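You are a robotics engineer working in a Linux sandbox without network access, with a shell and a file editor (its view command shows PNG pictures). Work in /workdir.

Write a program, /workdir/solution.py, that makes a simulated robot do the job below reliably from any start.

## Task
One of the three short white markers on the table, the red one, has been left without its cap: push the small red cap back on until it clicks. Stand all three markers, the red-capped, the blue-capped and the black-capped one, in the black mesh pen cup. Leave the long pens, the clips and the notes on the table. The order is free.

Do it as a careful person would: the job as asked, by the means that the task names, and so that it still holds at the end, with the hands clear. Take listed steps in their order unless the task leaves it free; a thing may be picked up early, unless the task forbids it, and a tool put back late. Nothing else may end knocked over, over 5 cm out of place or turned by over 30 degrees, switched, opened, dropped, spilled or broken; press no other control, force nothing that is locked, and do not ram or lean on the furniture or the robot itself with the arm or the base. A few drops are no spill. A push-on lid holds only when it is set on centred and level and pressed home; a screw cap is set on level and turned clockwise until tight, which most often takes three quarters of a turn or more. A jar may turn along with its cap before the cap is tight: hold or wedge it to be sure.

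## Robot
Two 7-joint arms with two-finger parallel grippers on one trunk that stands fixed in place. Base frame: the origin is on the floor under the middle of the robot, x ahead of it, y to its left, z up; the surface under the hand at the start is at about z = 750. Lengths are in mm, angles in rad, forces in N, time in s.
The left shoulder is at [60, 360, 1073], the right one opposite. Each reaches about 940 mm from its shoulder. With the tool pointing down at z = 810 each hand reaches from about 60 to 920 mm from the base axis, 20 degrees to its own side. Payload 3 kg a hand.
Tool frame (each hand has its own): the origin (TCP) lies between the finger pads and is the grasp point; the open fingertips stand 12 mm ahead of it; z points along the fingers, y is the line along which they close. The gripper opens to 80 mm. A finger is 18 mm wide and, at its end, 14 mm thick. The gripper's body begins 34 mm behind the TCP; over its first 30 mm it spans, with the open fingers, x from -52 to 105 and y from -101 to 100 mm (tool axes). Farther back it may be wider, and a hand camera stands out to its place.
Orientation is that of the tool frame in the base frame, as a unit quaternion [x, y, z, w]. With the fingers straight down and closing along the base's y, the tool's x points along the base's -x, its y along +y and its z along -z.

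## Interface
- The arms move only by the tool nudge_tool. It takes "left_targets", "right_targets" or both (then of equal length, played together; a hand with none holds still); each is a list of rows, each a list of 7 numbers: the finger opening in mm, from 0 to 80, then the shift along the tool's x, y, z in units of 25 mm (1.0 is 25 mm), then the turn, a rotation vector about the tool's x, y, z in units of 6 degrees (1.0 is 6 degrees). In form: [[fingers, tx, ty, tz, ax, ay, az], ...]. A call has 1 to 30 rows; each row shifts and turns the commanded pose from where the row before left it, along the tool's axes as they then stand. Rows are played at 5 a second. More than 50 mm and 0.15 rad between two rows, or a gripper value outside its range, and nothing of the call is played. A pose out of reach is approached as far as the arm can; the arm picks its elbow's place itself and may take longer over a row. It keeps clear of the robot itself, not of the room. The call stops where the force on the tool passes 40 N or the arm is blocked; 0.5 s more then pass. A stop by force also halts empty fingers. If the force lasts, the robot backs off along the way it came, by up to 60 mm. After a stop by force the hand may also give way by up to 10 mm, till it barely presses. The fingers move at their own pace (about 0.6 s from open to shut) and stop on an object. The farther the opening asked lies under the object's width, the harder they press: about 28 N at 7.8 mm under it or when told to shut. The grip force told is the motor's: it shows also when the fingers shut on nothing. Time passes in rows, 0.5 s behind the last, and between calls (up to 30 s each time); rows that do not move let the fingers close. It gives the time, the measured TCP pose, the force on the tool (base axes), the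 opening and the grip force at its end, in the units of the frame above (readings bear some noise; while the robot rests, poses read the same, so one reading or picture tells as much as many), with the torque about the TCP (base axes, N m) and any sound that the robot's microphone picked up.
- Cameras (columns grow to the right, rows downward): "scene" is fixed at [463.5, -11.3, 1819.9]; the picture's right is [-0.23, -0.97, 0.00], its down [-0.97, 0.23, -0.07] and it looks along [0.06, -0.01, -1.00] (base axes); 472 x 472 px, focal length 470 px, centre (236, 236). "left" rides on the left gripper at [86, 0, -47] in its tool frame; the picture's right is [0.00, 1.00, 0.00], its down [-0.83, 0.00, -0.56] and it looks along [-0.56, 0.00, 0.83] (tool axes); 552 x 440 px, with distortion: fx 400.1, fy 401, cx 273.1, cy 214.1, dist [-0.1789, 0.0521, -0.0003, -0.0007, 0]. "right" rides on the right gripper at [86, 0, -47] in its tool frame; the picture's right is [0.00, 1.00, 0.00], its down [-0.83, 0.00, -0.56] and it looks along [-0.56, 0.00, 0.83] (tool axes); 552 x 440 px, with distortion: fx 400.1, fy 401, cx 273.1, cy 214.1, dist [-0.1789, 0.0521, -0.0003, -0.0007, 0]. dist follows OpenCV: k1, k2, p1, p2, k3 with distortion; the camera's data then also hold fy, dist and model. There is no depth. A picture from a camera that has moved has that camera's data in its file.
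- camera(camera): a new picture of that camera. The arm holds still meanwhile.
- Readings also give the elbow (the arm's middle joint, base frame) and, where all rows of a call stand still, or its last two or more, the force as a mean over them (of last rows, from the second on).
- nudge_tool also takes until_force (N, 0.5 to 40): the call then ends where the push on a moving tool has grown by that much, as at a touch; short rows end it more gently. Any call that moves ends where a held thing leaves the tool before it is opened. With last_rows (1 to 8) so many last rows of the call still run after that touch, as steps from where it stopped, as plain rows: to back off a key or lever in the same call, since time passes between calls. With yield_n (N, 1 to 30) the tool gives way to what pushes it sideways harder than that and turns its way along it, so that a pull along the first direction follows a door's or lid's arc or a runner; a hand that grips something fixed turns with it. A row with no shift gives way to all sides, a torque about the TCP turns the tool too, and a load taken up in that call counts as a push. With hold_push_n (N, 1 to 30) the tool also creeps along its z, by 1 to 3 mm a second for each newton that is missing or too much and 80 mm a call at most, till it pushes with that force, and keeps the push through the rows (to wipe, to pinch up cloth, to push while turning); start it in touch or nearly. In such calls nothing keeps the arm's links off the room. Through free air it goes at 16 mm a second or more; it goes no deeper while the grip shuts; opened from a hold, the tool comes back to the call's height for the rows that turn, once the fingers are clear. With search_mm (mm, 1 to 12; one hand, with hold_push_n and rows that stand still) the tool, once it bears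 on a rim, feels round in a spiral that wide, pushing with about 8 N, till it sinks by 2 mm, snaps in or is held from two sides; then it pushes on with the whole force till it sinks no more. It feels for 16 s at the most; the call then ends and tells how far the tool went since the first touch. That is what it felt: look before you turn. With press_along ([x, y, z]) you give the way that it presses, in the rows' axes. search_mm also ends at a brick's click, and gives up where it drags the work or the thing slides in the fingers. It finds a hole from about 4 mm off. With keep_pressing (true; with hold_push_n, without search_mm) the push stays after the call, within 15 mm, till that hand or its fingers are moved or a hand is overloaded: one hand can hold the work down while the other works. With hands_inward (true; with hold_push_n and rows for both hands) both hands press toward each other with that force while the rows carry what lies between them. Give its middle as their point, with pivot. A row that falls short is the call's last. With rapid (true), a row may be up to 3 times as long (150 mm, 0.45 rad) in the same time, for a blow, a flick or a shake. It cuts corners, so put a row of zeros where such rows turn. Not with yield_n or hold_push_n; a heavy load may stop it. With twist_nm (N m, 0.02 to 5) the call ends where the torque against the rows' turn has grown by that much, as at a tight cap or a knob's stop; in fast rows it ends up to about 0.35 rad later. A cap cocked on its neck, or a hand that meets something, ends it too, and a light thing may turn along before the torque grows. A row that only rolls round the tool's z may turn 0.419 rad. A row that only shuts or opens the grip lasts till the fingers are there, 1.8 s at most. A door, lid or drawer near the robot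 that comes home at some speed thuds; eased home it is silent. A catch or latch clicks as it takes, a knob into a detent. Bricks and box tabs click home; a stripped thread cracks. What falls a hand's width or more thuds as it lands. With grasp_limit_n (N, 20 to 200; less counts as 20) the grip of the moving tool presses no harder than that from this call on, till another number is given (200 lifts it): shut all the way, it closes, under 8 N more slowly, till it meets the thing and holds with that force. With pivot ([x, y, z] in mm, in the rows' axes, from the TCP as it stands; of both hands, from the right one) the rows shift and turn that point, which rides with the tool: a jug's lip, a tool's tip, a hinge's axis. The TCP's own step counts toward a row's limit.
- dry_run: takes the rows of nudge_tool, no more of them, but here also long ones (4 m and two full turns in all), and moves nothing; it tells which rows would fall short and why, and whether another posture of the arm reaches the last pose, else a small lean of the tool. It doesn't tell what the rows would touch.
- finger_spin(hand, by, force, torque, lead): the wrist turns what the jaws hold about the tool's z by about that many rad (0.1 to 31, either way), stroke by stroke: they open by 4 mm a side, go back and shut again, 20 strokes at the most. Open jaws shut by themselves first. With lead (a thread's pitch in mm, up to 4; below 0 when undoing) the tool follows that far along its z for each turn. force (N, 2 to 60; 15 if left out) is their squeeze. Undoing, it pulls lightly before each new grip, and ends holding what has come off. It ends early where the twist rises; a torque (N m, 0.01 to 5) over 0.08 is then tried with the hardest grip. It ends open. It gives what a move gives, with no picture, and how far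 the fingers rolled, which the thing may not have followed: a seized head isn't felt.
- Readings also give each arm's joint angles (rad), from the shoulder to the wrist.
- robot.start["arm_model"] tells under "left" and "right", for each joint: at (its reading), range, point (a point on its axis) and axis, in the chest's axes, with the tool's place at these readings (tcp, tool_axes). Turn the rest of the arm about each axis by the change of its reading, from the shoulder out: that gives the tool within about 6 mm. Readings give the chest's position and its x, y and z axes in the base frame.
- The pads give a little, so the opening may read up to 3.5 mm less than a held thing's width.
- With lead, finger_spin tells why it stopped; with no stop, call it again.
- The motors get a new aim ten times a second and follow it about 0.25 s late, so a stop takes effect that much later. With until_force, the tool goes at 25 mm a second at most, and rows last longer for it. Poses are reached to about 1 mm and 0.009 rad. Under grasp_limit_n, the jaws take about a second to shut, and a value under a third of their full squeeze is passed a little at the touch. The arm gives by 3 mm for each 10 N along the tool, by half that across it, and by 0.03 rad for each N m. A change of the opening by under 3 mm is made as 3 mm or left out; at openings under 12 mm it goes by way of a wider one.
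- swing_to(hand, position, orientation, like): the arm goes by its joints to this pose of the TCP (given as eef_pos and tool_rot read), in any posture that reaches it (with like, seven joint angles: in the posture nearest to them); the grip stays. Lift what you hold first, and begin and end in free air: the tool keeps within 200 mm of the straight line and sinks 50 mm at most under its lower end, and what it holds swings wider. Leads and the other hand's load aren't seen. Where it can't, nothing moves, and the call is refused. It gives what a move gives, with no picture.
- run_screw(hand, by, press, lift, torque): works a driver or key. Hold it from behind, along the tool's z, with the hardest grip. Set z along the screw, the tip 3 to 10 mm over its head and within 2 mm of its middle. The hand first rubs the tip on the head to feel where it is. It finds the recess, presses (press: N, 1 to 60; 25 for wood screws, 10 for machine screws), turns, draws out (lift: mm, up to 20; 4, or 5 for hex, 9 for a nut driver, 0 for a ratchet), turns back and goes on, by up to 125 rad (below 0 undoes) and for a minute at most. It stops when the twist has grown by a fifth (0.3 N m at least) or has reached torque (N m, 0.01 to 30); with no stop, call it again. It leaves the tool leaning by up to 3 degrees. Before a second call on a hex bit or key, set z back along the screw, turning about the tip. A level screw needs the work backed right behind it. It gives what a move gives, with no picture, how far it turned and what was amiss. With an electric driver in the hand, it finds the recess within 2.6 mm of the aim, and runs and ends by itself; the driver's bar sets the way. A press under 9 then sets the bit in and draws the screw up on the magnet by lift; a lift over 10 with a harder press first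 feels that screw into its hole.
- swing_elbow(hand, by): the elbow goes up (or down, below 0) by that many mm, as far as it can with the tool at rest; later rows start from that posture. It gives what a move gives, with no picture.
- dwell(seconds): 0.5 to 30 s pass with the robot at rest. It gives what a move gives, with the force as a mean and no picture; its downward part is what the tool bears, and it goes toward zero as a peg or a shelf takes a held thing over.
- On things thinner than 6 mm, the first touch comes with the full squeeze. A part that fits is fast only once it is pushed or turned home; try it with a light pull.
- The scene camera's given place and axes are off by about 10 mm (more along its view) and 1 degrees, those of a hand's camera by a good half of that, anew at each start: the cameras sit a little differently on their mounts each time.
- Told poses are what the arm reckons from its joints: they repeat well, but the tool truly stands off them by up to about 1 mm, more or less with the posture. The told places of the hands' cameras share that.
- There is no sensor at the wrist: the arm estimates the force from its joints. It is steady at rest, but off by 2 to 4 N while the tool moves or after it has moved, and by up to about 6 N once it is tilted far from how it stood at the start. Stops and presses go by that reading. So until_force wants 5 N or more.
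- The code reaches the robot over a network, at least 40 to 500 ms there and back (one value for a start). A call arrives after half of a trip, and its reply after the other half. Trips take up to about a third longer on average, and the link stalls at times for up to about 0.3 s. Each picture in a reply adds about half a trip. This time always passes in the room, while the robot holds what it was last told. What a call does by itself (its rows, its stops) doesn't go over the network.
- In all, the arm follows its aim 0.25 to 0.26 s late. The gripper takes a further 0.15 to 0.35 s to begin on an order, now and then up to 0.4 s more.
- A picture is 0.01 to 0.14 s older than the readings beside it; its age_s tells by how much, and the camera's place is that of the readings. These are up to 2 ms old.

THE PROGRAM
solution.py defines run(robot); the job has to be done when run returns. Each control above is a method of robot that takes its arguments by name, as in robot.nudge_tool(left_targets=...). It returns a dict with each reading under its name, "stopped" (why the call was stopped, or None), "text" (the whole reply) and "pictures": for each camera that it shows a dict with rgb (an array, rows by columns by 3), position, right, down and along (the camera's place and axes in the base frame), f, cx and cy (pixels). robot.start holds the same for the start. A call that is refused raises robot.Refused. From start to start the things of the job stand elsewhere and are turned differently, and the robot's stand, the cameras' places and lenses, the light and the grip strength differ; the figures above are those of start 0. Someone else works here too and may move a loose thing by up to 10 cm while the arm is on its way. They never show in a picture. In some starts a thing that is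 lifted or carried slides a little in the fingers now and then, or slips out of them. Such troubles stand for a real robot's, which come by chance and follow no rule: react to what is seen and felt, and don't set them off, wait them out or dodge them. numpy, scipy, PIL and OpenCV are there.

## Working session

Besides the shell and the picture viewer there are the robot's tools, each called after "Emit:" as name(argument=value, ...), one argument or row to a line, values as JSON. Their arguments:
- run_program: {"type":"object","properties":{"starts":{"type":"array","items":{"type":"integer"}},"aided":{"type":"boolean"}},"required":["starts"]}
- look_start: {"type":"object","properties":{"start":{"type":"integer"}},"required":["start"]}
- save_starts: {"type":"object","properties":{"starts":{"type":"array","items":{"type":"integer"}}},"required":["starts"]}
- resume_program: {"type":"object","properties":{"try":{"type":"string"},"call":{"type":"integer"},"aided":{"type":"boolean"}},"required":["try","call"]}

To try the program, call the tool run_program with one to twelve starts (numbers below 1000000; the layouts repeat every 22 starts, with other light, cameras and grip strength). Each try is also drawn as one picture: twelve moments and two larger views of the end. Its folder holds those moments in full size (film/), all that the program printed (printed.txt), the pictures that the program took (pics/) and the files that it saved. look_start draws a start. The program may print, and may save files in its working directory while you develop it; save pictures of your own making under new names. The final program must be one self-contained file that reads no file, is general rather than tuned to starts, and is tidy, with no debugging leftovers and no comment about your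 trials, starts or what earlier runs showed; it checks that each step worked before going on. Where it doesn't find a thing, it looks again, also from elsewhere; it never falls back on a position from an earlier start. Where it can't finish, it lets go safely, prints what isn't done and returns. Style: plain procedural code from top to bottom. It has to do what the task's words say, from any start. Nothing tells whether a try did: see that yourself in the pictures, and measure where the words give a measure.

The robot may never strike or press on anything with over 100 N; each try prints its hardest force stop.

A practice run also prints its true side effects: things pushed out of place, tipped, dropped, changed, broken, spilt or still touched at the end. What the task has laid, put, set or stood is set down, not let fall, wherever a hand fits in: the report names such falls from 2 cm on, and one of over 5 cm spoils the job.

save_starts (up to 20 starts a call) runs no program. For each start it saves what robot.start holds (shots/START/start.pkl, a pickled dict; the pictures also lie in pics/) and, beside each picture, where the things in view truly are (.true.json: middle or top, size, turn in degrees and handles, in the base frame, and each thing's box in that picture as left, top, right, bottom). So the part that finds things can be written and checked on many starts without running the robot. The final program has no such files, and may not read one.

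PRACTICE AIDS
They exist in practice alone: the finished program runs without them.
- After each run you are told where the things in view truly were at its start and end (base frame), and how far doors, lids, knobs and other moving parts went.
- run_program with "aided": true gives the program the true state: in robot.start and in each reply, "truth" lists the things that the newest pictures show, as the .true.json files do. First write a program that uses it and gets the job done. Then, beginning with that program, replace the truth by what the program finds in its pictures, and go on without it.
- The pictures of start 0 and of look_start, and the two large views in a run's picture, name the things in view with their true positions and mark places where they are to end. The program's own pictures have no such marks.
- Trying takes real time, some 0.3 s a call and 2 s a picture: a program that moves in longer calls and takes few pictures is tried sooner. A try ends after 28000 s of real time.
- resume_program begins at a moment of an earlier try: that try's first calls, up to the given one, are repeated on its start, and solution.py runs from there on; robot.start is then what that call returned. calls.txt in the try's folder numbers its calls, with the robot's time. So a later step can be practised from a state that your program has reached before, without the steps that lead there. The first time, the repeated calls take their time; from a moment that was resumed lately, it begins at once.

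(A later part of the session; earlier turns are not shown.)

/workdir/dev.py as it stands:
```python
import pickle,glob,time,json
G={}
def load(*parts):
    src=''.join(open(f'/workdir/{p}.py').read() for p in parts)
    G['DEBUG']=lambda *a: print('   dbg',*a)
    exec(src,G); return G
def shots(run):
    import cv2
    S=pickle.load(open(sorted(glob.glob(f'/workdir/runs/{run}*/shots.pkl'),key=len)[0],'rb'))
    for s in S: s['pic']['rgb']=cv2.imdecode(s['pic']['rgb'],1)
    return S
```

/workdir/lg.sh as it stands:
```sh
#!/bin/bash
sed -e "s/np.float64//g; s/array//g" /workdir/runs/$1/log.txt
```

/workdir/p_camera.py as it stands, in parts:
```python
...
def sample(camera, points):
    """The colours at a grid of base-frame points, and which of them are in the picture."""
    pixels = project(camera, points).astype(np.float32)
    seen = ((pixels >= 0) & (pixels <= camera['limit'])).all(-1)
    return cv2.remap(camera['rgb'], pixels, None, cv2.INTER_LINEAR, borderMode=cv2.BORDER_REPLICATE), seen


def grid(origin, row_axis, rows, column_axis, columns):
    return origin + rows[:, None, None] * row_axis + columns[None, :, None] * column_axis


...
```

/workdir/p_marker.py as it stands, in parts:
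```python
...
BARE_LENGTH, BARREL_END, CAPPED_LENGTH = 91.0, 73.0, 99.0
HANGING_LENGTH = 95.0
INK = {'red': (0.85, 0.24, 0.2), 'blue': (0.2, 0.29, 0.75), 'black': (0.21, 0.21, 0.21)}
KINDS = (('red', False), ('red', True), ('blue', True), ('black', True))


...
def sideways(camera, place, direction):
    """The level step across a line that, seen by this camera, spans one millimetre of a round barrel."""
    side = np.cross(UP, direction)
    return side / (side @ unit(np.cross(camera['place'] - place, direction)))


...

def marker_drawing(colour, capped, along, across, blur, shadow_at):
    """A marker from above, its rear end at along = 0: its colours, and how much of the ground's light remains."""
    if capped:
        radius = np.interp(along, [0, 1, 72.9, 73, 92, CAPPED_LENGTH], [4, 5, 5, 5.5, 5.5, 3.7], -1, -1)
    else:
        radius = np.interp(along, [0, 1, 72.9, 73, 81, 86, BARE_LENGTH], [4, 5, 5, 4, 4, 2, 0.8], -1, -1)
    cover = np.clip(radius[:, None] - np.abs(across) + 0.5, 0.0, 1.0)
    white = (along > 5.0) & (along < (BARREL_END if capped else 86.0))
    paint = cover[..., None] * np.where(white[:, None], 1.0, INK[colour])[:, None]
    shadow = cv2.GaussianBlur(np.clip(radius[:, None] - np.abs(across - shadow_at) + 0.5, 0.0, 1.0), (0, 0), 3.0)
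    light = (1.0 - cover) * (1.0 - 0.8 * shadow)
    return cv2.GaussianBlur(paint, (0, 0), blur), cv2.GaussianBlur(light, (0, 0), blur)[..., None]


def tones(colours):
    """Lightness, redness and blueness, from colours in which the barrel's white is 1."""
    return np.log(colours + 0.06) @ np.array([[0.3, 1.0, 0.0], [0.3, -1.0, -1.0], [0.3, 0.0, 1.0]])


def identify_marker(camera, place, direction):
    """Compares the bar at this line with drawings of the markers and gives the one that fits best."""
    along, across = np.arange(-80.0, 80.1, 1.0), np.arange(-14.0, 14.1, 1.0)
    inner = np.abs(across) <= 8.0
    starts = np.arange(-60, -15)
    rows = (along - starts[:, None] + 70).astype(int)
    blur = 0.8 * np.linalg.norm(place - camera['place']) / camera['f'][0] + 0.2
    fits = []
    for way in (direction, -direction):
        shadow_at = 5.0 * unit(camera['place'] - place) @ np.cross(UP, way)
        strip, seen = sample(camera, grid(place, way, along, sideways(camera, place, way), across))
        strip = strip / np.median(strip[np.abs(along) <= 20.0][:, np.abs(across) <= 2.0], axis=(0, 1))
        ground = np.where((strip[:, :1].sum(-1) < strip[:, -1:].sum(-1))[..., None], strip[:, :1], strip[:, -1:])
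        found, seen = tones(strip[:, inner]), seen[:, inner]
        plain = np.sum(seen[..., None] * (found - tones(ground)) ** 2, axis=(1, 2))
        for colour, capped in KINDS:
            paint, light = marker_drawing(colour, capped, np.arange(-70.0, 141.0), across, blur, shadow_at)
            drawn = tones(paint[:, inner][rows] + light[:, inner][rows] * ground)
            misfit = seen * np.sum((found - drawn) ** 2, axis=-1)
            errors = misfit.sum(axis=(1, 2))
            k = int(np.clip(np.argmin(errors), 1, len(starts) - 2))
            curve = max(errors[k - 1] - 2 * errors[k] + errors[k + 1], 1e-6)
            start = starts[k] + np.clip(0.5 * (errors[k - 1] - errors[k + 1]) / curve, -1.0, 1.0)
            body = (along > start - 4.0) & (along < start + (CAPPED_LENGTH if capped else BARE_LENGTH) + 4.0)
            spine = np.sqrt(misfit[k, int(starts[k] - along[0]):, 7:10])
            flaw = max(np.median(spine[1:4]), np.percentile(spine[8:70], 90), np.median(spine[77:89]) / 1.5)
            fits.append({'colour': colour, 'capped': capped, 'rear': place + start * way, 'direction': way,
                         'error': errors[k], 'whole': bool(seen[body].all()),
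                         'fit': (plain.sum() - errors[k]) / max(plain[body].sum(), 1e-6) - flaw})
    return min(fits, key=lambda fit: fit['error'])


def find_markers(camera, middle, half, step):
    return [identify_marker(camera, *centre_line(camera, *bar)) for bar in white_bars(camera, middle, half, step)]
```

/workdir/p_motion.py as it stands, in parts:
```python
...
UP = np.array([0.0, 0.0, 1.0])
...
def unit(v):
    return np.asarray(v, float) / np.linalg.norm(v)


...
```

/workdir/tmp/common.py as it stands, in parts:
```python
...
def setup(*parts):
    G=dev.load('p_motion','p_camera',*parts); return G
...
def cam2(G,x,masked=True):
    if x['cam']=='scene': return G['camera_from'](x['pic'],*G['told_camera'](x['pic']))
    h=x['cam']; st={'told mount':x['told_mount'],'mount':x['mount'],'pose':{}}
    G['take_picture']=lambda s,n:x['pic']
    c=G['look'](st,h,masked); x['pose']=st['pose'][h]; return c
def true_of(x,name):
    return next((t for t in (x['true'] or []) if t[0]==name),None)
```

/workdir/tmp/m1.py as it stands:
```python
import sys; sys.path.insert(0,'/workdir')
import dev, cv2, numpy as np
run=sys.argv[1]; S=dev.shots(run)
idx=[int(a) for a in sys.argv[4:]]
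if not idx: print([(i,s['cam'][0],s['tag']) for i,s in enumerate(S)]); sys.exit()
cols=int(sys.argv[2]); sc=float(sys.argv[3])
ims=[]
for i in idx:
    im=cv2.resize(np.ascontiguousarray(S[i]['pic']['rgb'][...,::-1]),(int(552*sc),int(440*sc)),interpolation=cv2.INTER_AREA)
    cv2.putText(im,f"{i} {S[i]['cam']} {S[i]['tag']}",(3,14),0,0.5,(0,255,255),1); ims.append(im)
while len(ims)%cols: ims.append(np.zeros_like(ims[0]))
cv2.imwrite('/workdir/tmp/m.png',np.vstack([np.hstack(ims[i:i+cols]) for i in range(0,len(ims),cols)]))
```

```bash
cd /workdir && ./lg.sh 012_start11 | awk '/^23[0-9]\./,/^4[4-9][0-9]\./' | grep -v "park<\|set_fingers<clear\|^    cup \|over cup\|rim \[" | cut -c1-300 | head -110
```

```text
230.0 close_on<pick_up_cap l [510.7  19.5 801. ] e [ 0.2  0.  -0.6] 0.0 F [-0.5, 1.9, -1.8] w [(9.5, 37.3), (8.7, 37.3)] q7 -0.059  
232.2 meet<push_cap_on r [ 481.2 -228.8  890. ] e [-0.9 -0.8  0.3] 0.3 F [-1.0, 1.1, 1.0] w [(9.5, 36.9), (8.7, 36.7)] q7 1.121  
234.0 meet<push_cap_on r [ 481.9 -227.9  849.8] e [-0.2  0.1  0.1] 0.2 F [1.3, 3.4, -0.5] w [(9.5, 37.4), (8.7, 36.9)] q7 0.618  
236.1 meet<push_cap_on l [497.2  72.6 899.4] e [  40.7 -145.2  -36.5] 77.6 F [0.1, 0.9, -0.8] w [(0.0, 27.3), (8.7, 36.8)] q7 0.253 thud stopped in row 9 (left hand): the held thing left the tool; the commanded p
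    !!! setback stopped in row 9 (left hand): the held thing left the tool; the commanded pose is now the measured one
248.3 put_down<clear_hands r [ 473.5 -150.3  777.8] e [ 0.3 -0.  -0.2] 0.2 F [-0.3, 1.8, -0.8] w [(26.0, 0.1), (8.7, 36.7)] q7 0.389  
250.9 feel<put_down r [ 473.2 -150.6  765.8] e [-0.3 -0.3 14. ] 0.2 F [0.3, 2.0, 0.7] w [(26.0, 0.0), (8.7, 37.0)] q7 0.401  stopped in row 10 (right hand): the force on the tool changed by as much as
252.1 set_fingers<put_down r [ 473.2 -150.6  765.8] e [0. 0. 0.] 0.0 F [0.5, 2.4, 0.8] w [(26.0, 0.0), (25.8, 0.1)] q7 0.401  
  shot 22 scene survey [('red', [456, -160, 755], 116.0, 90), ('pen cup', [902, 219, 799], -52.0, 0), ('blue', [891, 231, 797], 145.0, 26), ('black', [887, 218, 797], -169.0, 27)]
261.2 hover_over_cup<search_cup l [849.8 222.2 973.6] e [-0.4  1.1 -1.3] 0.2 F [-0.6, 2.2, -1.6] w [(26.0, 0.1), (25.8, 0.1)] q7 -2.742  
  shot 23 left hover_over_cup<search_cup [('red', [456, -160, 755], 116.0, 90), ('pen cup', [902, 219, 799], -52.0, 0), ('blue', [891, 231, 797], 145.0, 26), ('black', [887, 218, 797], -169.0, 27), ('cap', [870, 222, 832], -169.0, 27), ('cap', [874, 235, 832], 145.0, 26)]
    in cup {'white': (343.75), 'blue': (214.5), 'red': (0.0)}
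    === attempt red {'black': 1, 'blue': 1, 'red': 2} {'blue', 'black'}
    scene markers [('red', False, ([ 489., -133.,  755.]), -154, 0.51), ('black', True, ([654.,  -5., 755.]), -14, -0.0)]
270.2 view_place<search_marker r [ 417.1 -171.1  886. ] e [-0.4  1.5  1. ] 0.2 F [-0.1, 0.6, -0.5] w [(26.0, 0.0), (25.8, 0.0)] q7 -0.136  
  shot 24 right search_marker [('red', [456, -160, 755], 116.0, 90), ('pen cup', [902, 219, 799], -52.0, 0), ('blue', [891, 231, 797], 145.0, 26), ('black', [887, 218, 797], -169.0, 27), ('cap', [483, 46, 755], 151.0, 90)]
    markers [('red', False, ([ 498. , -138.4,  755. ]), (-153.4), 0.11, True)]
    spot [478.  50. 758.] 0.46066225
    spot [ 488. -134.  758.] 0.2566677
    spot [ 790. -202.  758.] 0.20400327
276.9 view_place<search_cap l [448.6  71.1 886.6] e [-2.3  1.1  1.6] 0.4 F [0.4, 1.4, -0.4] w [(26.0, 0.1), (25.8, 0.2)] q7 0.546  
  shot 25 left search_cap [('red', [456, -160, 755], 116.0, 90), ('pen cup', [902, 219, 799], -52.0, 0), ('blue', [891, 231, 797], 145.0, 26), ('black', [887, 218, 797], -169.0, 27), ('cap', [483, 46, 755], 151.0, 90)]
    spot [482.  46. 758.] 0.49691537
    fits [('-180/-1', 4.58, (0.2)), ('63/0', 0.45, (-0.7)), ('63/0', 0.45, (-0.7)), ('-118/0', 0.76, (-0.7)), ('-117/0', 0.76, (-0.7))]
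    cap {'middle': ([483. ,  45. , 755.5]), 'mouth': ([0.5, 0.9, 0. ]), 'error': (0.44925547504685226)}
280.5 view_place<search_cap l [491.9  77.7 885.5] e [-1.2 -1.2  0.5] 0.7 F [-0.2, 1.3, -1.2] w [(26.0, 0.2), (25.8, 0.1)] q7 -0.607  
  shot 26 left search_cap [('red', [456, -160, 755], 116.0, 90), ('pen cup', [902, 219, 799], -52.0, 0), ('blue', [891, 231, 797], 145.0, 26), ('black', [887, 218, 797], -169.0, 27), ('cap', [483, 46, 755], 151.0, 90)]
    spot [488.  52. 758.] 0.49682596
    fits [('-180/-1', 3.57, (0.6)), ('63/0', 0.43, (-0.5)), ('63/0', 0.43, (-0.5)), ('63/0', 0.43, (-0.5)), ('-117/0', 0.75, (-0.5)), ('-117/0', 0.75, (-0.5)), ('-117/0', 0.75, (-0.5))]
    cap {'middle': ([483.7,  44.8, 755.5]), 'mouth': ([0.5, 0.9, 0. ]), 'error': (0.4256597093988846)}
286.6 pick_up_marker r [ 474.6 -150.2  884.2] e [ 0.  -0.  -0.8] 0.5 F [-0.4, 2.1, -0.3] w [(26.0, 0.2), (25.8, 0.0)] q7 0.26  
  shot 27 right pick_up_marker [('red', [456, -160, 755], 116.0, 90), ('pen cup', [902, 219, 799], -52.0, 0), ('blue', [891, 231, 797], 145.0, 26), ('black', [887, 218, 797], -169.0, 27)]
    markers [('red', False, ([ 496.6, -138.3,  755. ]), (-153.7), 0.42, True)]
288.3 close_on<pick_up_marker r [ 473.1 -150.1  792.3] e [ 0.  -0.2  0.7] 0.4 F [0.0, 2.2, 0.1] w [(26.0, 0.0), (25.8, 0.1)] q7 0.393  
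290.1 feel<close_on r [ 473.6 -150.4  768.5] e [ 0.5 -0.5 -0.1] 0.2 F [-0.1, 1.9, -0.8] w [(26.0, 0.1), (25.8, 0.0)] q7 0.417  
291.8 feel<close_on r [ 473.5 -149.8  764.3] e [-0.1  0.6  9.8] 0.0 F [-0.1, 1.1, 0.0] w [(26.0, 0.1), (25.8, 0.0)] q7 0.422  stopped in row 6 (right hand): the force on the tool changed by as much as 
293.0 set_fingers<close_on r [ 473.3 -151.   764.4] e [-0.2 -1.2  0.1] 0.0 F [0.4, 1.0, 0.2] w [(26.0, 0.1), (9.0, 37.3)] q7 0.421  
    held {'grip': ([-0.5,  0. ,  9.7]), 'direction': ([ 1. , -0. ,  0.3]), 'ahead': 62.0, 'pitch': 18.0}
294.2 close_on<pick_up_marker r [ 472.8 -150.6  794.7] e [-0.5  0.4  0.3] 0.0 F [1.0, 1.5, -1.0] w [(26.0, 0.0), (9.0, 37.0)] q7 0.384  
298.8  r [ 470.  -359.5  885.1] e [0.  0.5 0.1] 0.2 F [-0.2, 2.8, -0.6] w [(26.0, 0.1), (8.7, 36.6)] q7 0.846  
303.8 pick_up_cap l [482.3  41.5 884.6] e [ 0.8  1.  -0.4] 0.1 F [-0.2, 1.5, -1.5] w [(33.9, 0.0), (8.7, 37.3)] q7 -0.63  
  shot 28 left pick_up_cap [('red', [466, -341, 876], 13.0, 88), ('pen cup', [902, 219, 799], -52.0, 0), ('blue', [891, 231, 797], 145.0, 26), ('black', [887, 218, 797], -169.0, 27), ('cap', [483, 46, 755], 151.0, 90)]
    spot [485.7  46.8 758. ] 0.49826127
    fits [('62/0', 0.21, (-0.2))]
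    cap {'middle': ([484.3,  43.8, 755.5]), 'mouth': ([0.5, 0.9, 0. ]), 'error': (0.20855527136453475)}
305.2 pick_up_cap l [480.3  40.2 810. ] e [-1.8  0.6  0. ] 0.5 F [0.0, 2.1, 0.2] w [(33.9, 0.1), (8.7, 37.1)] q7 -0.501  
  shot 29 left pick_up_cap [('red', [466, -341, 876], 13.0, 88), ('pen cup', [902, 219, 799], -52.0, 0), ('blue', [891, 231, 797], 145.0, 26), ('black', [887, 218, 797], -169.0, 27), ('cap', [483, 46, 755], 151.0, 90)]
    spot [487.3  48.8 758. ] 0.49651253
    fits [('62/0', 0.25, (-0.4))]
    cap {'middle': ([484.7,  44.3, 755.5]), 'mouth': ([0.5, 0.9, 0. ]), 'error': (0.245794299343578)}
307.6 close_on<pick_up_cap l [480.9  41.6 792.8] e [-1.6  1.5  0.7] 0.5 F [0.9, 2.4, -1.5] w [(26.0, 0.0), (8.7, 37.0)] q7 -0.476  
309.4 feel<close_on l [482.8  39.5 769.4] e [ 0.3 -0.6  0.3] 0.1 F [0.0, 1.8, -0.4] w [(26.0, 0.0), (8.7, 37.1)] q7 -0.456  
311.0 feel<close_on l [483.4  40.1 764.8] e [0.6 0.6 9.4] 0.1 F [0.0, 2.4, 0.0] w [(26.0, 0.2), (8.7, 36.4)] q7 -0.452  stopped in row 5 (left hand): the force on the tool changed by as much as w
312.2 set_fingers<close_on l [483.4  40.1 764.8] e [0. 0. 0.] 0.0 F [-0.1, 2.3, -0.3] w [(9.0, 36.7), (8.7, 37.1)] q7 -0.452  
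    held {'grip': ([-0.7, -0. ,  9.6]), 'direction': ([ 1. , -0. ,  0.3]), 'ahead': 15.0, 'pitch': 18.0}
313.4 close_on<pick_up_cap l [483.   40.2 794.8] e [-0.4  0.1  0. ] 0.0 F [0.3, 2.2, -2.1] w [(9.0, 37.2), (8.7, 37.1)] q7 -0.473  
314.8 meet<push_cap_on r [ 482.7 -229.   885.6] e [ 0.2  0.4 -0.3] 0.2 F [0.0, 1.3, -0.1] w [(9.0, 36.8), (8.7, 37.2)] q7 1.126  
317.4 meet<push_cap_on r [ 482.7 -229.8  846. ] e [ 0.2 -0.4  0.1] 0.1 F [1.4, 4.4, 0.2] w [(9.0, 36.9), (8.7, 36.4)] q7 0.51  
322.2 meet<push_cap_on l [477.  176.1 960.9] e [ 0.3 -0.1  0.2] 0.7 F [2.0, 1.7, 0.8] w [(9.0, 38.0), (8.7, 37.5)] q7 -2.114  
324.0 meet<push_cap_on r [482.3 -29.3 846.8] e [-0.2  0.1  0.9] 0.2 F [0.8, 3.5, -1.1] w [(9.0, 37.0), (8.7, 36.7)] q7 0.478  
325.4 meet<push_cap_on l [477.3  26.4 960.7] e [ 0.6  0.2 -0. ] 0.3 F [1.4, 2.6, 2.0] w [(9.0, 36.4), (8.7, 36.9)] q7 -2.08  
327.4 feel<meet l [479.4  15.4 927.6] e [-0.4  0.7 -0.3] 0.0 F [2.5, 3.5, 2.9] w [(9.0, 37.0), (8.7, 36.9)] q7 -2.112  
  shot 30 right line_up_cap<push_cap_on [('red', [479, -14, 860], -8.0, 17), ('pen cup', [902, 219, 799], -52.0, 0), ('blue', [891, 231, 797], 145.0, 26), ('black', [887, 218, 797], -169.0, 27), ('cap', [472, 9, 923], 54.0, 20)]
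    !!! setback the cap is held the wrong way round
332.2 clear_hands<recover l [478.1 209.  981.8] e [ 0.1 -0.4  0.2] 0.2 F [1.5, 1.6, 2.1] w [(9.0, 37.6), (8.7, 36.7)] q7 -2.136  
333.6 clear_hands<recover r [ 481.8 -179.2  846.6] e [-0.4 -0.3 -0.3] 0.0 F [1.6, 3.3, -1.0] w [(9.0, 37.0), (8.7, 36.8)] q7 0.51  
335.2 put_down<clear_hands l [481.2 198.2 962.9] e [-14.   40.6  77.9] 125.5 F [1.9, 2.9, 2.7] w [(0.0, 28.5), (8.7, 36.9)] q7 -1.751 thud stopped in row 6 (left hand): the held thing left the tool; the commanded p
349.9 put_down<clear_hands r [ 478.6 -254.6  813.9] e [-0.3  0.2  0.1] 0.3 F [-0.2, 1.9, -0.3] w [(26.0, 0.0), (8.7, 36.8)] q7 0.297  
350.9 put_down<clear_hands r [ 479.1 -254.7  777.9] e [ 0.2  0.1 -0.1] 0.3 F [0.6, 1.2, -0.8] w [(26.0, 0.1), (8.7, 36.4)] q7 0.347  
353.2 feel<put_down r [ 479.5 -254.1  768. ] e [ 0.4  0.6 16.1] 0.1 F [1.3, 0.6, -1.0] w [(26.0, 0.0), (8.7, 37.0)] q7 0.361  stopped in row 9 (right hand): the force on the tool changed by as much as 
354.4 set_fingers<put_down r [ 479.5 -254.1  767.9] e [ 0.   0.  -0.1] 0.0 F [1.0, 0.8, -1.1] w [(26.0, 0.1), (25.8, 0.0)] q7 0.361  
  shot 31 scene survey [('red', [462, -259, 755], 104.0, 90), ('pen cup', [902, 219, 799], -52.0, 0), ('blue', [891, 231, 797], 145.0, 26), ('black', [887, 218, 797], -169.0, 27), ('cap', [573, 345, 755], 140.0, 90)]
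363.0 hover_over_cup<search_cup l [850.3 220.2 975.9] e [ 0.1 -0.9  1. ] 0.2 F [-1.6, 3.1, -0.8] w [(26.0, 0.1), (25.8, 0.1)] q7 -3.316  
  shot 32 left hover_over_cup<search_cup [('red', [462, -259, 755], 104.0, 90), ('pen cup', [902, 219, 799], -52.0, 0), ('blue', [891, 231, 797], 145.0, 26), ('black', [887, 218, 797], -169.0, 27), ('cap', [870, 222, 832], -169.0, 27), ('cap', [874, 235, 832], 145.0, 26), ('cap', [573, 345, 755], 14
    in cup {'white': (336.0), 'blue': (209.75), 'red': (0.0)}
    === attempt red {'black': 1, 'blue': 1, 'red': 3} {'blue', 'black'}
    scene markers [('red', False, ([ 497., -240.,  755.]), -167, 0.68), ('black', True, ([654.,  -5., 755.]), -14, 0.0)]
372.4 view_place<search_marker r [ 418.6 -263.8  885.6] e [-0.3 -0.8  0.6] 0.7 F [0.8, 0.4, -0.8] w [(26.0, 0.0), (25.8, 0.0)] q7 -0.264  
  shot 33 right search_marker [('red', [462, -259, 755], 104.0, 90), ('pen cup', [902, 219, 799], -52.0, 0), ('blue', [891, 231, 797], 145.0, 26), ('black', [887, 218, 797], -169.0, 27)]
    markers [('red', False, ([ 507.5, -247. ,  755. ]), (-166.0), 0.0, True)]
375.3 view_place<search_marker r [670.2 -33.8 883.8] e [-1.5  1.5 -1.2] 0.5 F [0.1, 2.1, -0.2] w [(26.0, 0.1), (25.8, 0.0)] q7 0.326  
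  shot 34 right search_marker [('red', [462, -259, 755], 104.0, 90), ('pen cup', [902, 219, 799], -52.0, 0), ('blue', [891, 231, 797], 145.0, 26), ('black', [887, 218, 797], -169.0, 27)]
    markers []
378.4 view_place<search_marker r [ 384.1 -308.2  884. ] e [ 0.3  0.5 -1. ] 0.3 F [0.5, 1.6, -0.8] w [(26.0, 0.1), (25.8, 0.0)] q7 -0.38  
  shot 35 right search_marker [('red', [462, -259, 755], 104.0, 90), ('pen cup', [902, 219, 799], -52.0, 0), ('blue', [891, 231, 797], 145.0, 26), ('black', [887, 218, 797], -169.0, 27), ('cap', [573, 345, 755], 140.0, 90)]
    markers []
380.1 view_place<search_marker r [ 523.5 -306.8  885.8] e [0.  0.3 0.8] 0.5 F [0.8, 1.8, 0.3] w [(26.0, 0.1), (25.8, 0.1)] q7 0.166  
  shot 36 right search_marker [('red', [462, -259, 755], 104.0, 90), ('pen cup', [902, 219, 799], -52.0, 0), ('blue', [891, 231, 797], 145.0, 26), ('black', [887, 218, 797], -169.0, 27)]
    markers [('red', True, ([ 507.1, -247.2,  755. ]), (-166.1), 0.33, False)]
382.1 view_place<search_marker r [ 663.6 -307.   885.2] e [ 0.3 -0.9  0.2] 0.3 F [1.0, 1.3, -0.7] w [(26.0, 0.0), (25.8, 0.1)] q7 0.321  
  shot 37 right search_marker [('red', [462, -259, 755], 104.0, 90), ('pen cup', [902, 219, 799], -52.0, 0), ('blue', [891, 231, 797], 145.0, 26), ('black', [887, 218, 797], -169.0, 27)]
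    markers []
384.6 view_place<search_marker r [ 802.7 -305.9  886.2] e [-0.5 -0.4  1.2] 0.3 F [0.0, 1.6, -1.3] w [(26.0, 0.0), (25.8, 0.1)] q7 0.255  
  shot 38 right search_marker [('red', [462, -259, 755], 104.0, 90), ('pen cup', [902, 219, 799], -52.0, 0), ('blue', [891, 231, 797], 145.0, 26), ('black', [887, 218, 797], -169.0, 27)]
    markers [('red', False, ([ 729.7, -320.3,  755. ]), (3.9), 0.55, False)]
388.9 view_place<search_marker r [ 392.3 -124.7  884.8] e [ 0.8 -0.8 -0.2] 0.3 F [0.5, 1.1, -1.1] w [(26.0, 0.0), (25.8, 0.0)] q7 -0.229  
  shot 39 right search_marker [('red', [462, -259, 755], 104.0, 90), ('pen cup', [902, 219, 799], -52.0, 0), ('blue', [891, 231, 797], 145.0, 26), ('black', [887, 218, 797], -169.0, 27)]
    markers []
391.6 view_place<search_marker r [ 526.9 -119.4  885.7] e [-1.4  0.1  0.7] 0.2 F [0.0, -0.2, -1.5] w [(26.0, 0.0), (25.8, 0.0)] q7 0.33  
  shot 40 right search_marker [('red', [462, -259, 755], 104.0, 90), ('pen cup', [902, 219, 799], -52.0, 0), ('blue', [891, 231, 797], 145.0, 26), ('black', [887, 218, 797], -169.0, 27)]
    markers []
393.4 view_place<search_marker r [ 666.6 -116.7  885.2] e [-0.  -0.3  0.2] 0.4 F [-0.1, 0.0, 1.5] w [(26.0, 0.1), (25.8, 0.1)] q7 0.333  
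  shot 41 right search_marker [('red', [462, -259, 755], 104.0, 90), ('pen cup', [902, 219, 799], -52.0, 0), ('blue', [891, 231, 797], 145.0, 26), ('black', [887, 218, 797], -169.0, 27)]
    markers []
395.2 view_place<search_marker r [ 758.  -131.5  885.6] e [-0.1 -1.1  0.6] 0.6 F [0.7, 1.2, -1.5] w [(26.0, 0.1), (25.8, 0.1)] q7 0.393  
  shot 42 right search_marker [('red', [462, -259, 755], 104.0, 90), ('pen cup', [902, 219, 799], -52.0, 0), ('blue', [891, 231, 797], 145.0, 26), ('black', [887, 218, 797], -169.0, 27)]
    markers []
399.1 view_place<search_marker r [401.   69.3 885.8] e [1.8 0.2 0.8] 0.4 F [-0.8, 1.3, -0.7] w [(26.0, 0.0), (25.8, 0.0)] q7 0.415  
  shot 43 right search_marker [('red', [462, -259, 755], 104.0, 90), ('pen cup', [902, 219, 799], -52.0, 0), ('blue', [891, 231, 797], 145.0, 26), ('black', [887, 218, 797], -169.0, 27), ('cap', [573, 345, 755], 140.0, 90)]
    markers []
```

```bash
cd /workdir && python3 tmp/m1.py 012_start11 3 0.9 24 27 30 33 29 38
```

```text
(no output)
```

View /workdir/tmp/m.png

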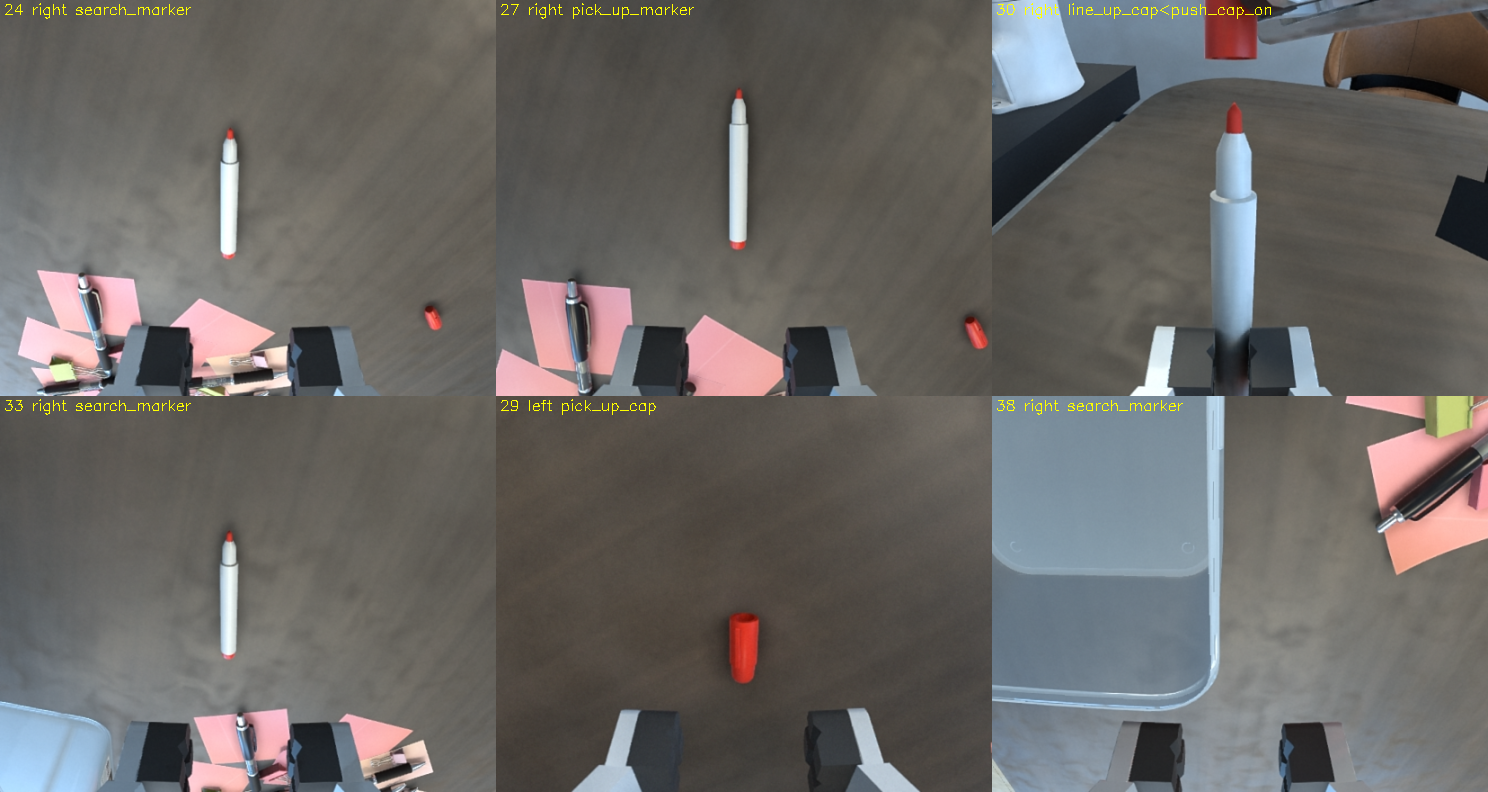

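```bash
cd /workdir && ls runs; for d in runs/*; do f=$d/log.txt; [ -f $f ] || f=$d/printed.txt; echo "== $d"; grep -h "left the tool" $f | grep -v setback | cut -c1-190; done; cat tmp/t_fit3.py; cat tmp/common.py; cat dev.py
```

```text
002_start0
003_start0
004_start0
005_start0
006_start0
007_start1
007_start11
007_start14
007_start7
008_start11
008_start14
009_start11
009_start14
010_start1
011_start0
011_start11
011_start14
012_start11
012_start14
012_start29
012_start33
012_start36
012_start44
== runs/002_start0
== runs/003_start0
== runs/004_start0
== runs/005_start0
== runs/006_start0
56.6 r [ 813.5 -172.9  885. ] err [-323.5 -200.6   89.7] [  6.  -10.7 -58.3] F [-1.8, -0.9, 0.7] w 25.6 0.1 [] thud stopped in row 3 (left hand): the held thing left the tool; the commanded 
== runs/007_start1
== runs/007_start11
35.4 l [470.  101.9 941.9] err [ 28.4 -59.  -41.2] [-31.5   7.9  27.9] F [-0.7, 0.7, -0.7] w 0.0 28.6 [] thud stopped in row 7 (left hand): the held thing left the tool; the commanded pose i
== runs/007_start14
35.7 l [470.  101.9 941.9] err [0.4 0.2 0.4] [-0.2  0.   0.4] F [0.0, 1.2, 0.6] w 0.0 34.0 [] thud stopped in row 14 (left hand): the held thing left the tool; the commanded pose is now the 
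== runs/007_start7
== runs/008_start11
== runs/008_start14
== runs/009_start11
18.6 [510.7  42.5 840.8] w 0.0 29.1 [] thud stopped in row 1 (left hand): the held thing left the tool; 
== runs/009_start14
== runs/010_start1
== runs/011_start0
== runs/011_start11
== runs/011_start14
== runs/012_start11
236.1 meet<push_cap_on l [497.2  72.6 899.4] e [  40.7 -145.2  -36.5] 77.6 F [0.1, 0.9, -0.8] w [(0.0, 27.3), (8.7, 36.8)] q7 0.253 thud stopped in row 9 (left hand): the held thing left the
335.2 put_down<clear_hands l [481.2 198.2 962.9] e [-14.   40.6  77.9] 125.5 F [1.9, 2.9, 2.7] w [(0.0, 28.5), (8.7, 36.9)] q7 -1.751 thud stopped in row 6 (left hand): the held thing left t
== runs/012_start14
== runs/012_start29
260.0 meet<push_cap_on l [459.1 152.8 918.8] e [  1.9 -64.3 -16.2] 35.2 F [-1.6, 0.1, 1.2] w [(0.0, 24.9), (8.8, 34.3)] q7 -0.862 thud stopped in row 16 (left hand): the held thing left the 
== runs/012_start33
245.5 meet<push_cap_on l [457.6 217.2 935.7] e [ 0.5 -0.6 -0. ] 0.4 F [0.4, 1.0, 0.6] w [(0.0, 23.0), (8.9, 32.3)] q7 -0.649 thud, thud stopped in row 22 (left hand): the held thing left the
== runs/012_start36
== runs/012_start44
from common import *
from multiprocessing import Pool
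G=setup('p_marker','p_cap'); globals().update(G); G['DEBUG']=lambda *a:None
def parts(cam,m):
    along,across=np.arange(0,99.),np.arange(-2,2.1)
    st=sample(cam,grid(m['rear'],m['direction'],along,sideways(cam,m['rear']+45*m['direction'],m['direction']),across))[0]
    st=st/np.median(st[10:68],axis=(0,1)); T=tones(st); ink=tones(np.array(INK[m['colour']])); w=tones(np.ones(3))
    head=T[77:95] if m['capped'] else T[87:89,1:4]
    return np.array([np.median(np.linalg.norm(T[1:4]-ink,axis=-1)),np.percentile(np.linalg.norm(T[8:70]-w,axis=-1),90),np.median(np.linalg.norm(head-ink,axis=-1))]),np.median(T[1:4],axis=(0,1))-ink
def job(a):
    run,i,x=a; out=[]
    cam=cam2(G,x); hit=cam['place']+cam['axes'][:,2]*(755-cam['place'][2])/cam['axes'][2,2]
    for m in find_markers(cam,hit,170,1.):
        if not m['whole']: continue
        t=true_of(x,m['colour']+' marker'); ok=bool(t and t[3]>80 and np.linalg.norm(m['rear']+45.5*m['direction']-t[1])<10)
        out.append((ok,m['colour'],m['capped'],round(float(m['fit']),2),*parts(cam,m),run,i,x['tag'][:8]))
    return out
J=[]
for run in sys.argv[1:]:
    S=dev.shots(run); J+=[(run,i,x) for i,x in enumerate(S[:60]) if x['tag'].startswith(('search_marker','pick_up_marker','search_cap'))]
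with Pool(2) as P: R=sum(P.map(job,J),[])
np.set_printoptions(precision=2)
for r in sorted([r for r in R if r[0]],key=lambda r:r[3])[:5]: print(*r)
F=[r for r in R if not r[0]]; print(len(F))
for r in sorted(F,key=lambda r:-r[3])[:4]: print(*r)
import sys; sys.path.insert(0,'/workdir')
import dev, pickle, json, time, numpy as np, cv2
np.set_printoptions(precision=1,suppress=True,linewidth=200)
def setup(*parts):
    G=dev.load('p_motion','p_camera',*parts); return G
def mounts(G,run,start,S):
    s=pickle.load(open(f'/workdir/shots/{start}/start.pkl','rb')); M={}
    for h in ('left','right'):
        pads=[x for x in S if x['tag']=='pads' and x['cam']==h][0]
        m0=G['told_mount'](s,h)
        M[h]=G['fit_mount']([(s['pictures'][h],80.),(pads['pic'],24.)],m0)
    return M
def cam_of(G,x,M):
    if x['cam']=='scene': return G['camera_from'](x['pic'],*G['told_camera'](x['pic']))
    return G['hand_camera'](x['pic'],x['told'][x['cam']],M[x['cam']])
def cam2(G,x,masked=True):
    if x['cam']=='scene': return G['camera_from'](x['pic'],*G['told_camera'](x['pic']))
    h=x['cam']; st={'told mount':x['told_mount'],'mount':x['mount'],'pose':{}}
    G['take_picture']=lambda s,n:x['pic']
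    c=G['look'](st,h,masked); x['pose']=st['pose'][h]; return c
def true_of(x,name):
    return next((t for t in (x['true'] or []) if t[0]==name),None)
import pickle,glob,time,json
G={}
def load(*parts):
    src=''.join(open(f'/workdir/{p}.py').read() for p in parts)
    G['DEBUG']=lambda *a: print('   dbg',*a)
    exec(src,G); return G
def shots(run):
    import cv2
    S=pickle.load(open(sorted(glob.glob(f'/workdir/runs/{run}*/shots.pkl'),key=len)[0],'rb'))
    for s in S: s['pic']['rgb']=cv2.imdecode(s['pic']['rgb'],1)
    return S
```

```bash
cd /workdir && cat > tmp/t_fit4.py <<'EOF'
from common import *
from multiprocessing import Pool
import glob, os
G=setup('p_marker','p_cap'); globals().update(G); G['DEBUG']=lambda *a:None
def job(a):
    run,i,x=a; out=[]
    cam=cam2(G,x)
    if x['cam']=='scene': ms=find_markers(cam,np.array([640.,0,750]),400,2.)
    else:
        hit=cam['place']+cam['axes'][:,2]*(755-cam['place'][2])/cam['axes'][2,2]; ms=find_markers(cam,hit,170,1.)
    for m in ms:
        if not m['whole']: continue
        t=true_of(x,m['colour']+' marker'); L=45.5
        ok=bool(t and t[3]>80 and np.linalg.norm(m['rear']+L*m['direction']-t[1])<(10 if x['cam']!='scene' else 45))
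        e=(m['rear']+L*m['direction']-t[1]) if ok else np.zeros(3)
        out.append((ok,x['cam']=='scene',m['colour'],m['capped'],round(float(m['fit']),2),np.round(m.get('parts',0),2),run,i,x['tag'][:8],m['rear'].round(),round(e@m['direction'],1)))
    return out
J=[]
for run in sys.argv[1:]:
    S=dev.shots(run); J+=[(run,i,x) for i,x in enumerate(S[:70]) if x['tag'].startswith(('search_marker','pick_up_marker','search_cap','survey'))]
with Pool(os.cpu_count()) as P: R=sum(P.map(job,J),[])
np.set_printoptions(precision=2)
for sc in (False,True):
    T=[r for r in R if r[0] and r[1]==sc]; F=[r for r in R if not r[0] and r[1]==sc]
    print('scene' if sc else 'hand',len(T),len(F),'along err',np.percentile([r[-1] for r in T],[0,10,50,90,100]))
    for r in sorted(T,key=lambda r:r[4])[:6]: print(*r)
    for r in sorted(F,key=lambda r:-r[4])[:5]: print(*r)
EOF
sed -i "s/'error': errors\[k\], 'whole'/'parts': [(plain.sum() - errors[k]) \/ max(plain[body].sum(), 1e-6), np.median(spine[1:4]), np.percentile(spine[8:70], 90), np.median(spine[77:89]) \/ 1.5],  # DEBUG\n                         'error': errors[k], 'whole'/" p_marker.py
nproc; cd tmp && time python3 t_fit4.py 011_start0 011_start11 011_start14 012_start11 012_start14 012_start29 012_start33 012_start36 012_start44
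```

```text
2
hand 71 64 along err [-3.9 -2.1 -0.9  0.8  2. ]
True False red False -0.23 [0.7  0.93 0.04 0.07] 012_start11 35 search_m [ 508. -248.  755.] -1.9
True False red False 0.05 [0.79 0.74 0.04 0.06] 012_start11 33 search_m [ 507. -247.  755.] -1.5
True False red False 0.05 [0.79 0.74 0.04 0.07] 012_start11 53 search_m [ 508. -247.  755.] -1.8
True False red False 0.18 [0.85 0.66 0.04 0.05] 012_start33 24 search_m [ 493. -138.  755.] -2.0
True False red False 0.2 [0.82 0.62 0.02 0.05] 012_start11 24 search_m [ 498. -139.  755.] -1.8
True False red False 0.25 [0.53 0.24 0.28 0.12] 011_start11 43 search_m [ 819. -150.  755.] 0.8
False False red False -0.16 [0.28 0.44 0.29 0.17] 011_start14 24 search_m [ 798. -167.  755.] 0.0
False False black True -0.18 [0.46 0.64 0.15 0.15] 011_start14 24 search_m [ 660. -108.  755.] 0.0
False False black True -0.21 [0.45 0.66 0.16 0.17] 011_start14 44 search_m [ 660. -108.  755.] 0.0
False False black True -0.22 [0.39 0.61 0.12 0.32] 011_start14 64 search_m [ 659. -107.  755.] 0.0
False False black True -0.37 [0.28 0.65 0.15 0.17] 012_start11 34 search_m [661.  -7. 755.] 0.0
scene 64 195 along err [-35.1  -18.7    2.3   15.12  23.3 ]
True True red False 0.23 [0.94 0.72 0.05 0.12] 012_start29 22 survey [ 419. -209.  755.] 7.8
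True True red False 0.42 [0.88 0.46 0.09 0.14] 012_start29 2 survey [ 796. -179.  755.] -33.8
True True red False 0.43 [0.93 0.5  0.07 0.11] 012_start29 8 survey [ 799. -178.  755.] -35.1
True True red False 0.43 [0.93 0.5  0.07 0.11] 012_start29 14 survey [ 799. -178.  755.] -35.1
True True red False 0.44 [0.92 0.47 0.08 0.1 ] 012_start36 2 survey [ 823. -268.  755.] -18.7
True True red False 0.44 [0.92 0.47 0.08 0.1 ] 012_start36 8 survey [ 823. -268.  755.] -18.7
False True black True 0.38 [0.51 0.13 0.14 0.11] 012_start33 2 survey [650. -22. 755.] 0.0
False True black True 0.37 [0.51 0.14 0.14 0.11] 012_start33 22 survey [650. -22. 755.] 0.0
False True black True 0.14 [0.48 0.35 0.15 0.19] 011_start14 2 survey [ 669. -105.  755.] 0.0
False True black True 0.14 [0.5  0.36 0.14 0.16] 012_start14 2 survey [ 670. -106.  755.] 0.0
False True black True 0.13 [0.5  0.37 0.14 0.16] 012_start14 14 survey [ 670. -106.  755.] 0.0
real	0m33.036s
user	1m1.547s
sys	0m0.775s
```

```bash
cd /workdir && cp p_marker.py tmp/p_marker_old.py && python3 - <<'EOF'
s=open('p_marker.py').read()
a=s.index('def marker_drawing'); b=s.index('def tones')
s=s[:a]+'''def marker_drawing(colour, capped, across, eye, blur):
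    """A marker seen from the eye (its rear end is the origin): its colours, and how much ground light remains."""
    outline = CAPPED_OUTLINE if capped else BARE_OUTLINE
    along = np.arange(-70.0, 141.0)
    slant = (eye[0] - along) / np.hypot(eye[1], eye[2])
    shadow = np.interp(along, *outline, -1, -1)[:, None] - np.abs(across - 5.0 * unit(eye)[1])
    light = 1.0 - 0.8 * cv2.GaussianBlur(np.clip(shadow + 0.5, 0.0, 1.0), (0, 0), 3.0)[..., None]
    paint = np.zeros((len(along), len(across), 3))
    for height in np.arange(-4.0, 5.1):
        at = along + height * slant
        cover = np.clip(np.interp(at, *outline, -1, -1)[:, None] - np.hypot(across, height) + 0.5, 0.0, 1.0)[..., None]
        white = (at > 5.0) & (at < (BARREL_END if capped else 86.0))
        paint += cover * (np.where(white[:, None], 1.0, INK[colour])[:, None] - paint)
        light *= 1.0 - cover
    return cv2.GaussianBlur(paint, (0, 0), blur), cv2.GaussianBlur(light, (0, 0), blur)[..., None]


'''+s[b:]
s=s.replace('''HANGING_LENGTH = 95.0
''','''HANGING_LENGTH = 95.0
BARE_OUTLINE = (0.0, 4.9, 5.0, 72.9, BARREL_END, 81.0, 86.0, BARE_LENGTH), (4.0, 4.4, 5.0, 5.0, 4.0, 4.0, 2.0, 0.8)
CAPPED_OUTLINE = (0.0, 4.9, 5.0, 72.9, BARREL_END, 92.0, CAPPED_LENGTH), (4.0, 4.4, 5.0, 5.0, 5.5, 5.5, 3.7)
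''')
s=s.replace("""        shadow_at = 5.0 * unit(camera['place'] - place) @ np.cross(UP, way)
""","""        eye = (camera['place'] - place + 38.0 * way) @ np.c_[way, np.cross(UP, way), UP]
""")
s=s.replace("marker_drawing(colour, capped, np.arange(-70.0, 141.0), across, blur, shadow_at)","marker_drawing(colour, capped, across, eye, blur)")
s=s.replace("""            flaw = max(np.median(spine[1:4]), np.percentile(spine[8:70], 90), np.median(spine[77:89]) / 1.5)
""","""            flaw = max(np.median(spine[1:4]), np.percentile(spine[8:70], 90), np.median(spine[77:89]) / 1.5)
""")
open('p_marker.py','w').write(s)
EOF
cd tmp && time python3 t_fit4.py 011_start0 011_start11 011_start14 012_start11 012_start14 012_start29 012_start33 012_start36 012_start44
```

```text
hand 71 66 along err [-2.4 -1.9 -0.5  0.8  1.3]
True False black True 0.05 [0.75 0.7  0.07 0.08] 011_start11 4 search_m [519. 139. 755.] -0.9
True False black True 0.1 [0.73 0.63 0.07 0.08] 012_start11 4 search_m [518. 139. 755.] -1.4
True False black True 0.12 [0.76 0.65 0.08 0.1 ] 012_start33 4 search_m [518. 139. 755.] -2.2
True False red False 0.18 [0.46 0.18 0.27 0.13] 011_start11 43 search_m [ 819. -149.  755.] 1.1
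True False black True 0.23 [0.86 0.63 0.06 0.08] 012_start29 4 search_m [470. 139. 755.] -0.4
True False red False 0.26 [0.48 0.21 0.23 0.11] 011_start11 24 search_m [ 819. -149.  755.] 1.0
False False red False 0.71 [0.8  0.04 0.05 0.08] 011_start14 53 search_m [983. 447. 755.] 0.0
False False red False 0.68 [0.8  0.03 0.06 0.12] 011_start14 33 search_m [985. 451. 755.] 0.0
False False red False 0.15 [0.41 0.23 0.25 0.18] 011_start14 60 search_m [ 745. -413.  755.] 0.0
False False red False 0.11 [0.4  0.19 0.29 0.13] 011_start14 24 search_m [ 794. -165.  755.] 0.0
False False red False 0.1 [0.39 0.29 0.25 0.19] 011_start14 40 search_m [ 746. -414.  755.] 0.0
scene 64 195 along err [-34.   -18.     2.    14.92  23.7 ]
True True black True 0.19 [0.88 0.69 0.11 0.14] 011_start11 2 survey [513. 139. 755.] -4.1
True True black True 0.19 [0.88 0.69 0.11 0.14] 012_start11 2 survey [513. 139. 755.] -4.1
True True red False 0.36 [0.96 0.6  0.04 0.1 ] 012_start29 22 survey [ 419. -209.  755.] 8.4
True True red False 0.45 [0.92 0.47 0.05 0.04] 012_start11 22 survey [ 489. -133.  755.] 3.7
True True red False 0.55 [0.93 0.38 0.08 0.1 ] 012_start36 14 survey [ 823. -267.  755.] -18.0
True True red False 0.56 [0.92 0.37 0.08 0.1 ] 012_start36 2 survey [ 823. -267.  755.] -18.0
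False True black True 0.36 [0.5  0.14 0.13 0.11] 012_start33 22 survey [650. -22. 755.] 0.0
False True black True 0.35 [0.5  0.15 0.12 0.11] 012_start33 2 survey [650. -22. 755.] 0.0
False True black True 0.1 [0.5  0.4  0.14 0.14] 012_start14 2 survey [ 670. -106.  755.] 0.0
False True black True 0.1 [0.51 0.4  0.14 0.14] 012_start14 14 survey [ 670. -106.  755.] 0.0
False True black True 0.08 [0.5  0.43 0.13 0.13] 011_start14 8 survey [ 670. -106.  755.] 0.0
real	0m32.429s
user	0m59.795s
sys	0m0.699s
```

```bash
cd /workdir/tmp && cat > t_strip.py <<'EOF'
from common import *
G=setup('p_marker','p_cap'); globals().update(G); G['DEBUG']=lambda *a:None
ims=[]
for a in sys.argv[1:]:
    run,i=a.split(':'); x=dev.shots(run)[int(i)]; cam=cam2(G,x)
    hit=cam['place']+cam['axes'][:,2]*(755-cam['place'][2])/cam['axes'][2,2]
    ms=find_markers(cam,hit,170,1.) if x['cam']!='scene' else find_markers(cam,np.array([640.,0,750]),400,2.)
    m=max([m for m in ms if m['whole']],key=lambda m:m['parts'][0]); way=m['direction']; place=m['rear']+38*way
    across=np.arange(-14,14.1); al=np.arange(-15,115.)
    st=sample(cam,grid(m['rear'],way,al,sideways(cam,place,way),across))[0]; st=st/np.median(st[35:75,12:17],axis=(0,1))
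    eye=(cam['place']-m['rear'])@np.c_[way,np.cross(UP,way),UP]
    blur=0.8*np.linalg.norm(place-cam['place'])/cam['f'][0]+0.2
    p,l=marker_drawing(m['colour'],m['capped'],across,eye,blur); d=(p+l*st[:,:1])[55:185] if False else p[55:185]+l[55:185]*st[:,:1]
    print(a,m['colour'],eye,np.round(m['parts'],2).tolist(),m['rear'])
    ims.append(np.hstack([st,d]).transpose(1,0,2))
im=np.clip(np.vstack(ims)*220,0,255).astype(np.uint8)[...,::-1]
cv2.imwrite('m.png',cv2.resize(im,None,fx=4,fy=4,interpolation=cv2.INTER_NEAREST))
EOF
python3 t_strip.py 011_start11:4 012_start11:35 012_start11:33 011_start14:53
```

```text
011_start11:4 black [-69.2  24.  169.9] [0.75, 0.7, 0.07, 0.08] [518.7 139.5 755. ]
012_start11:35 red [215.5  24.7 170.3] [0.81, 0.1, 0.04, 0.08] [ 506.1 -248.4  755. ]
012_start11:33 red [171.9  -3.5 172.2] [0.85, 0.11, 0.04, 0.06] [ 506.  -247.6  755. ]
011_start14:53 red [446.4 -66.2 125.2] [0.8, 0.04, 0.05, 0.08] [983.  447.4 755. ]
```

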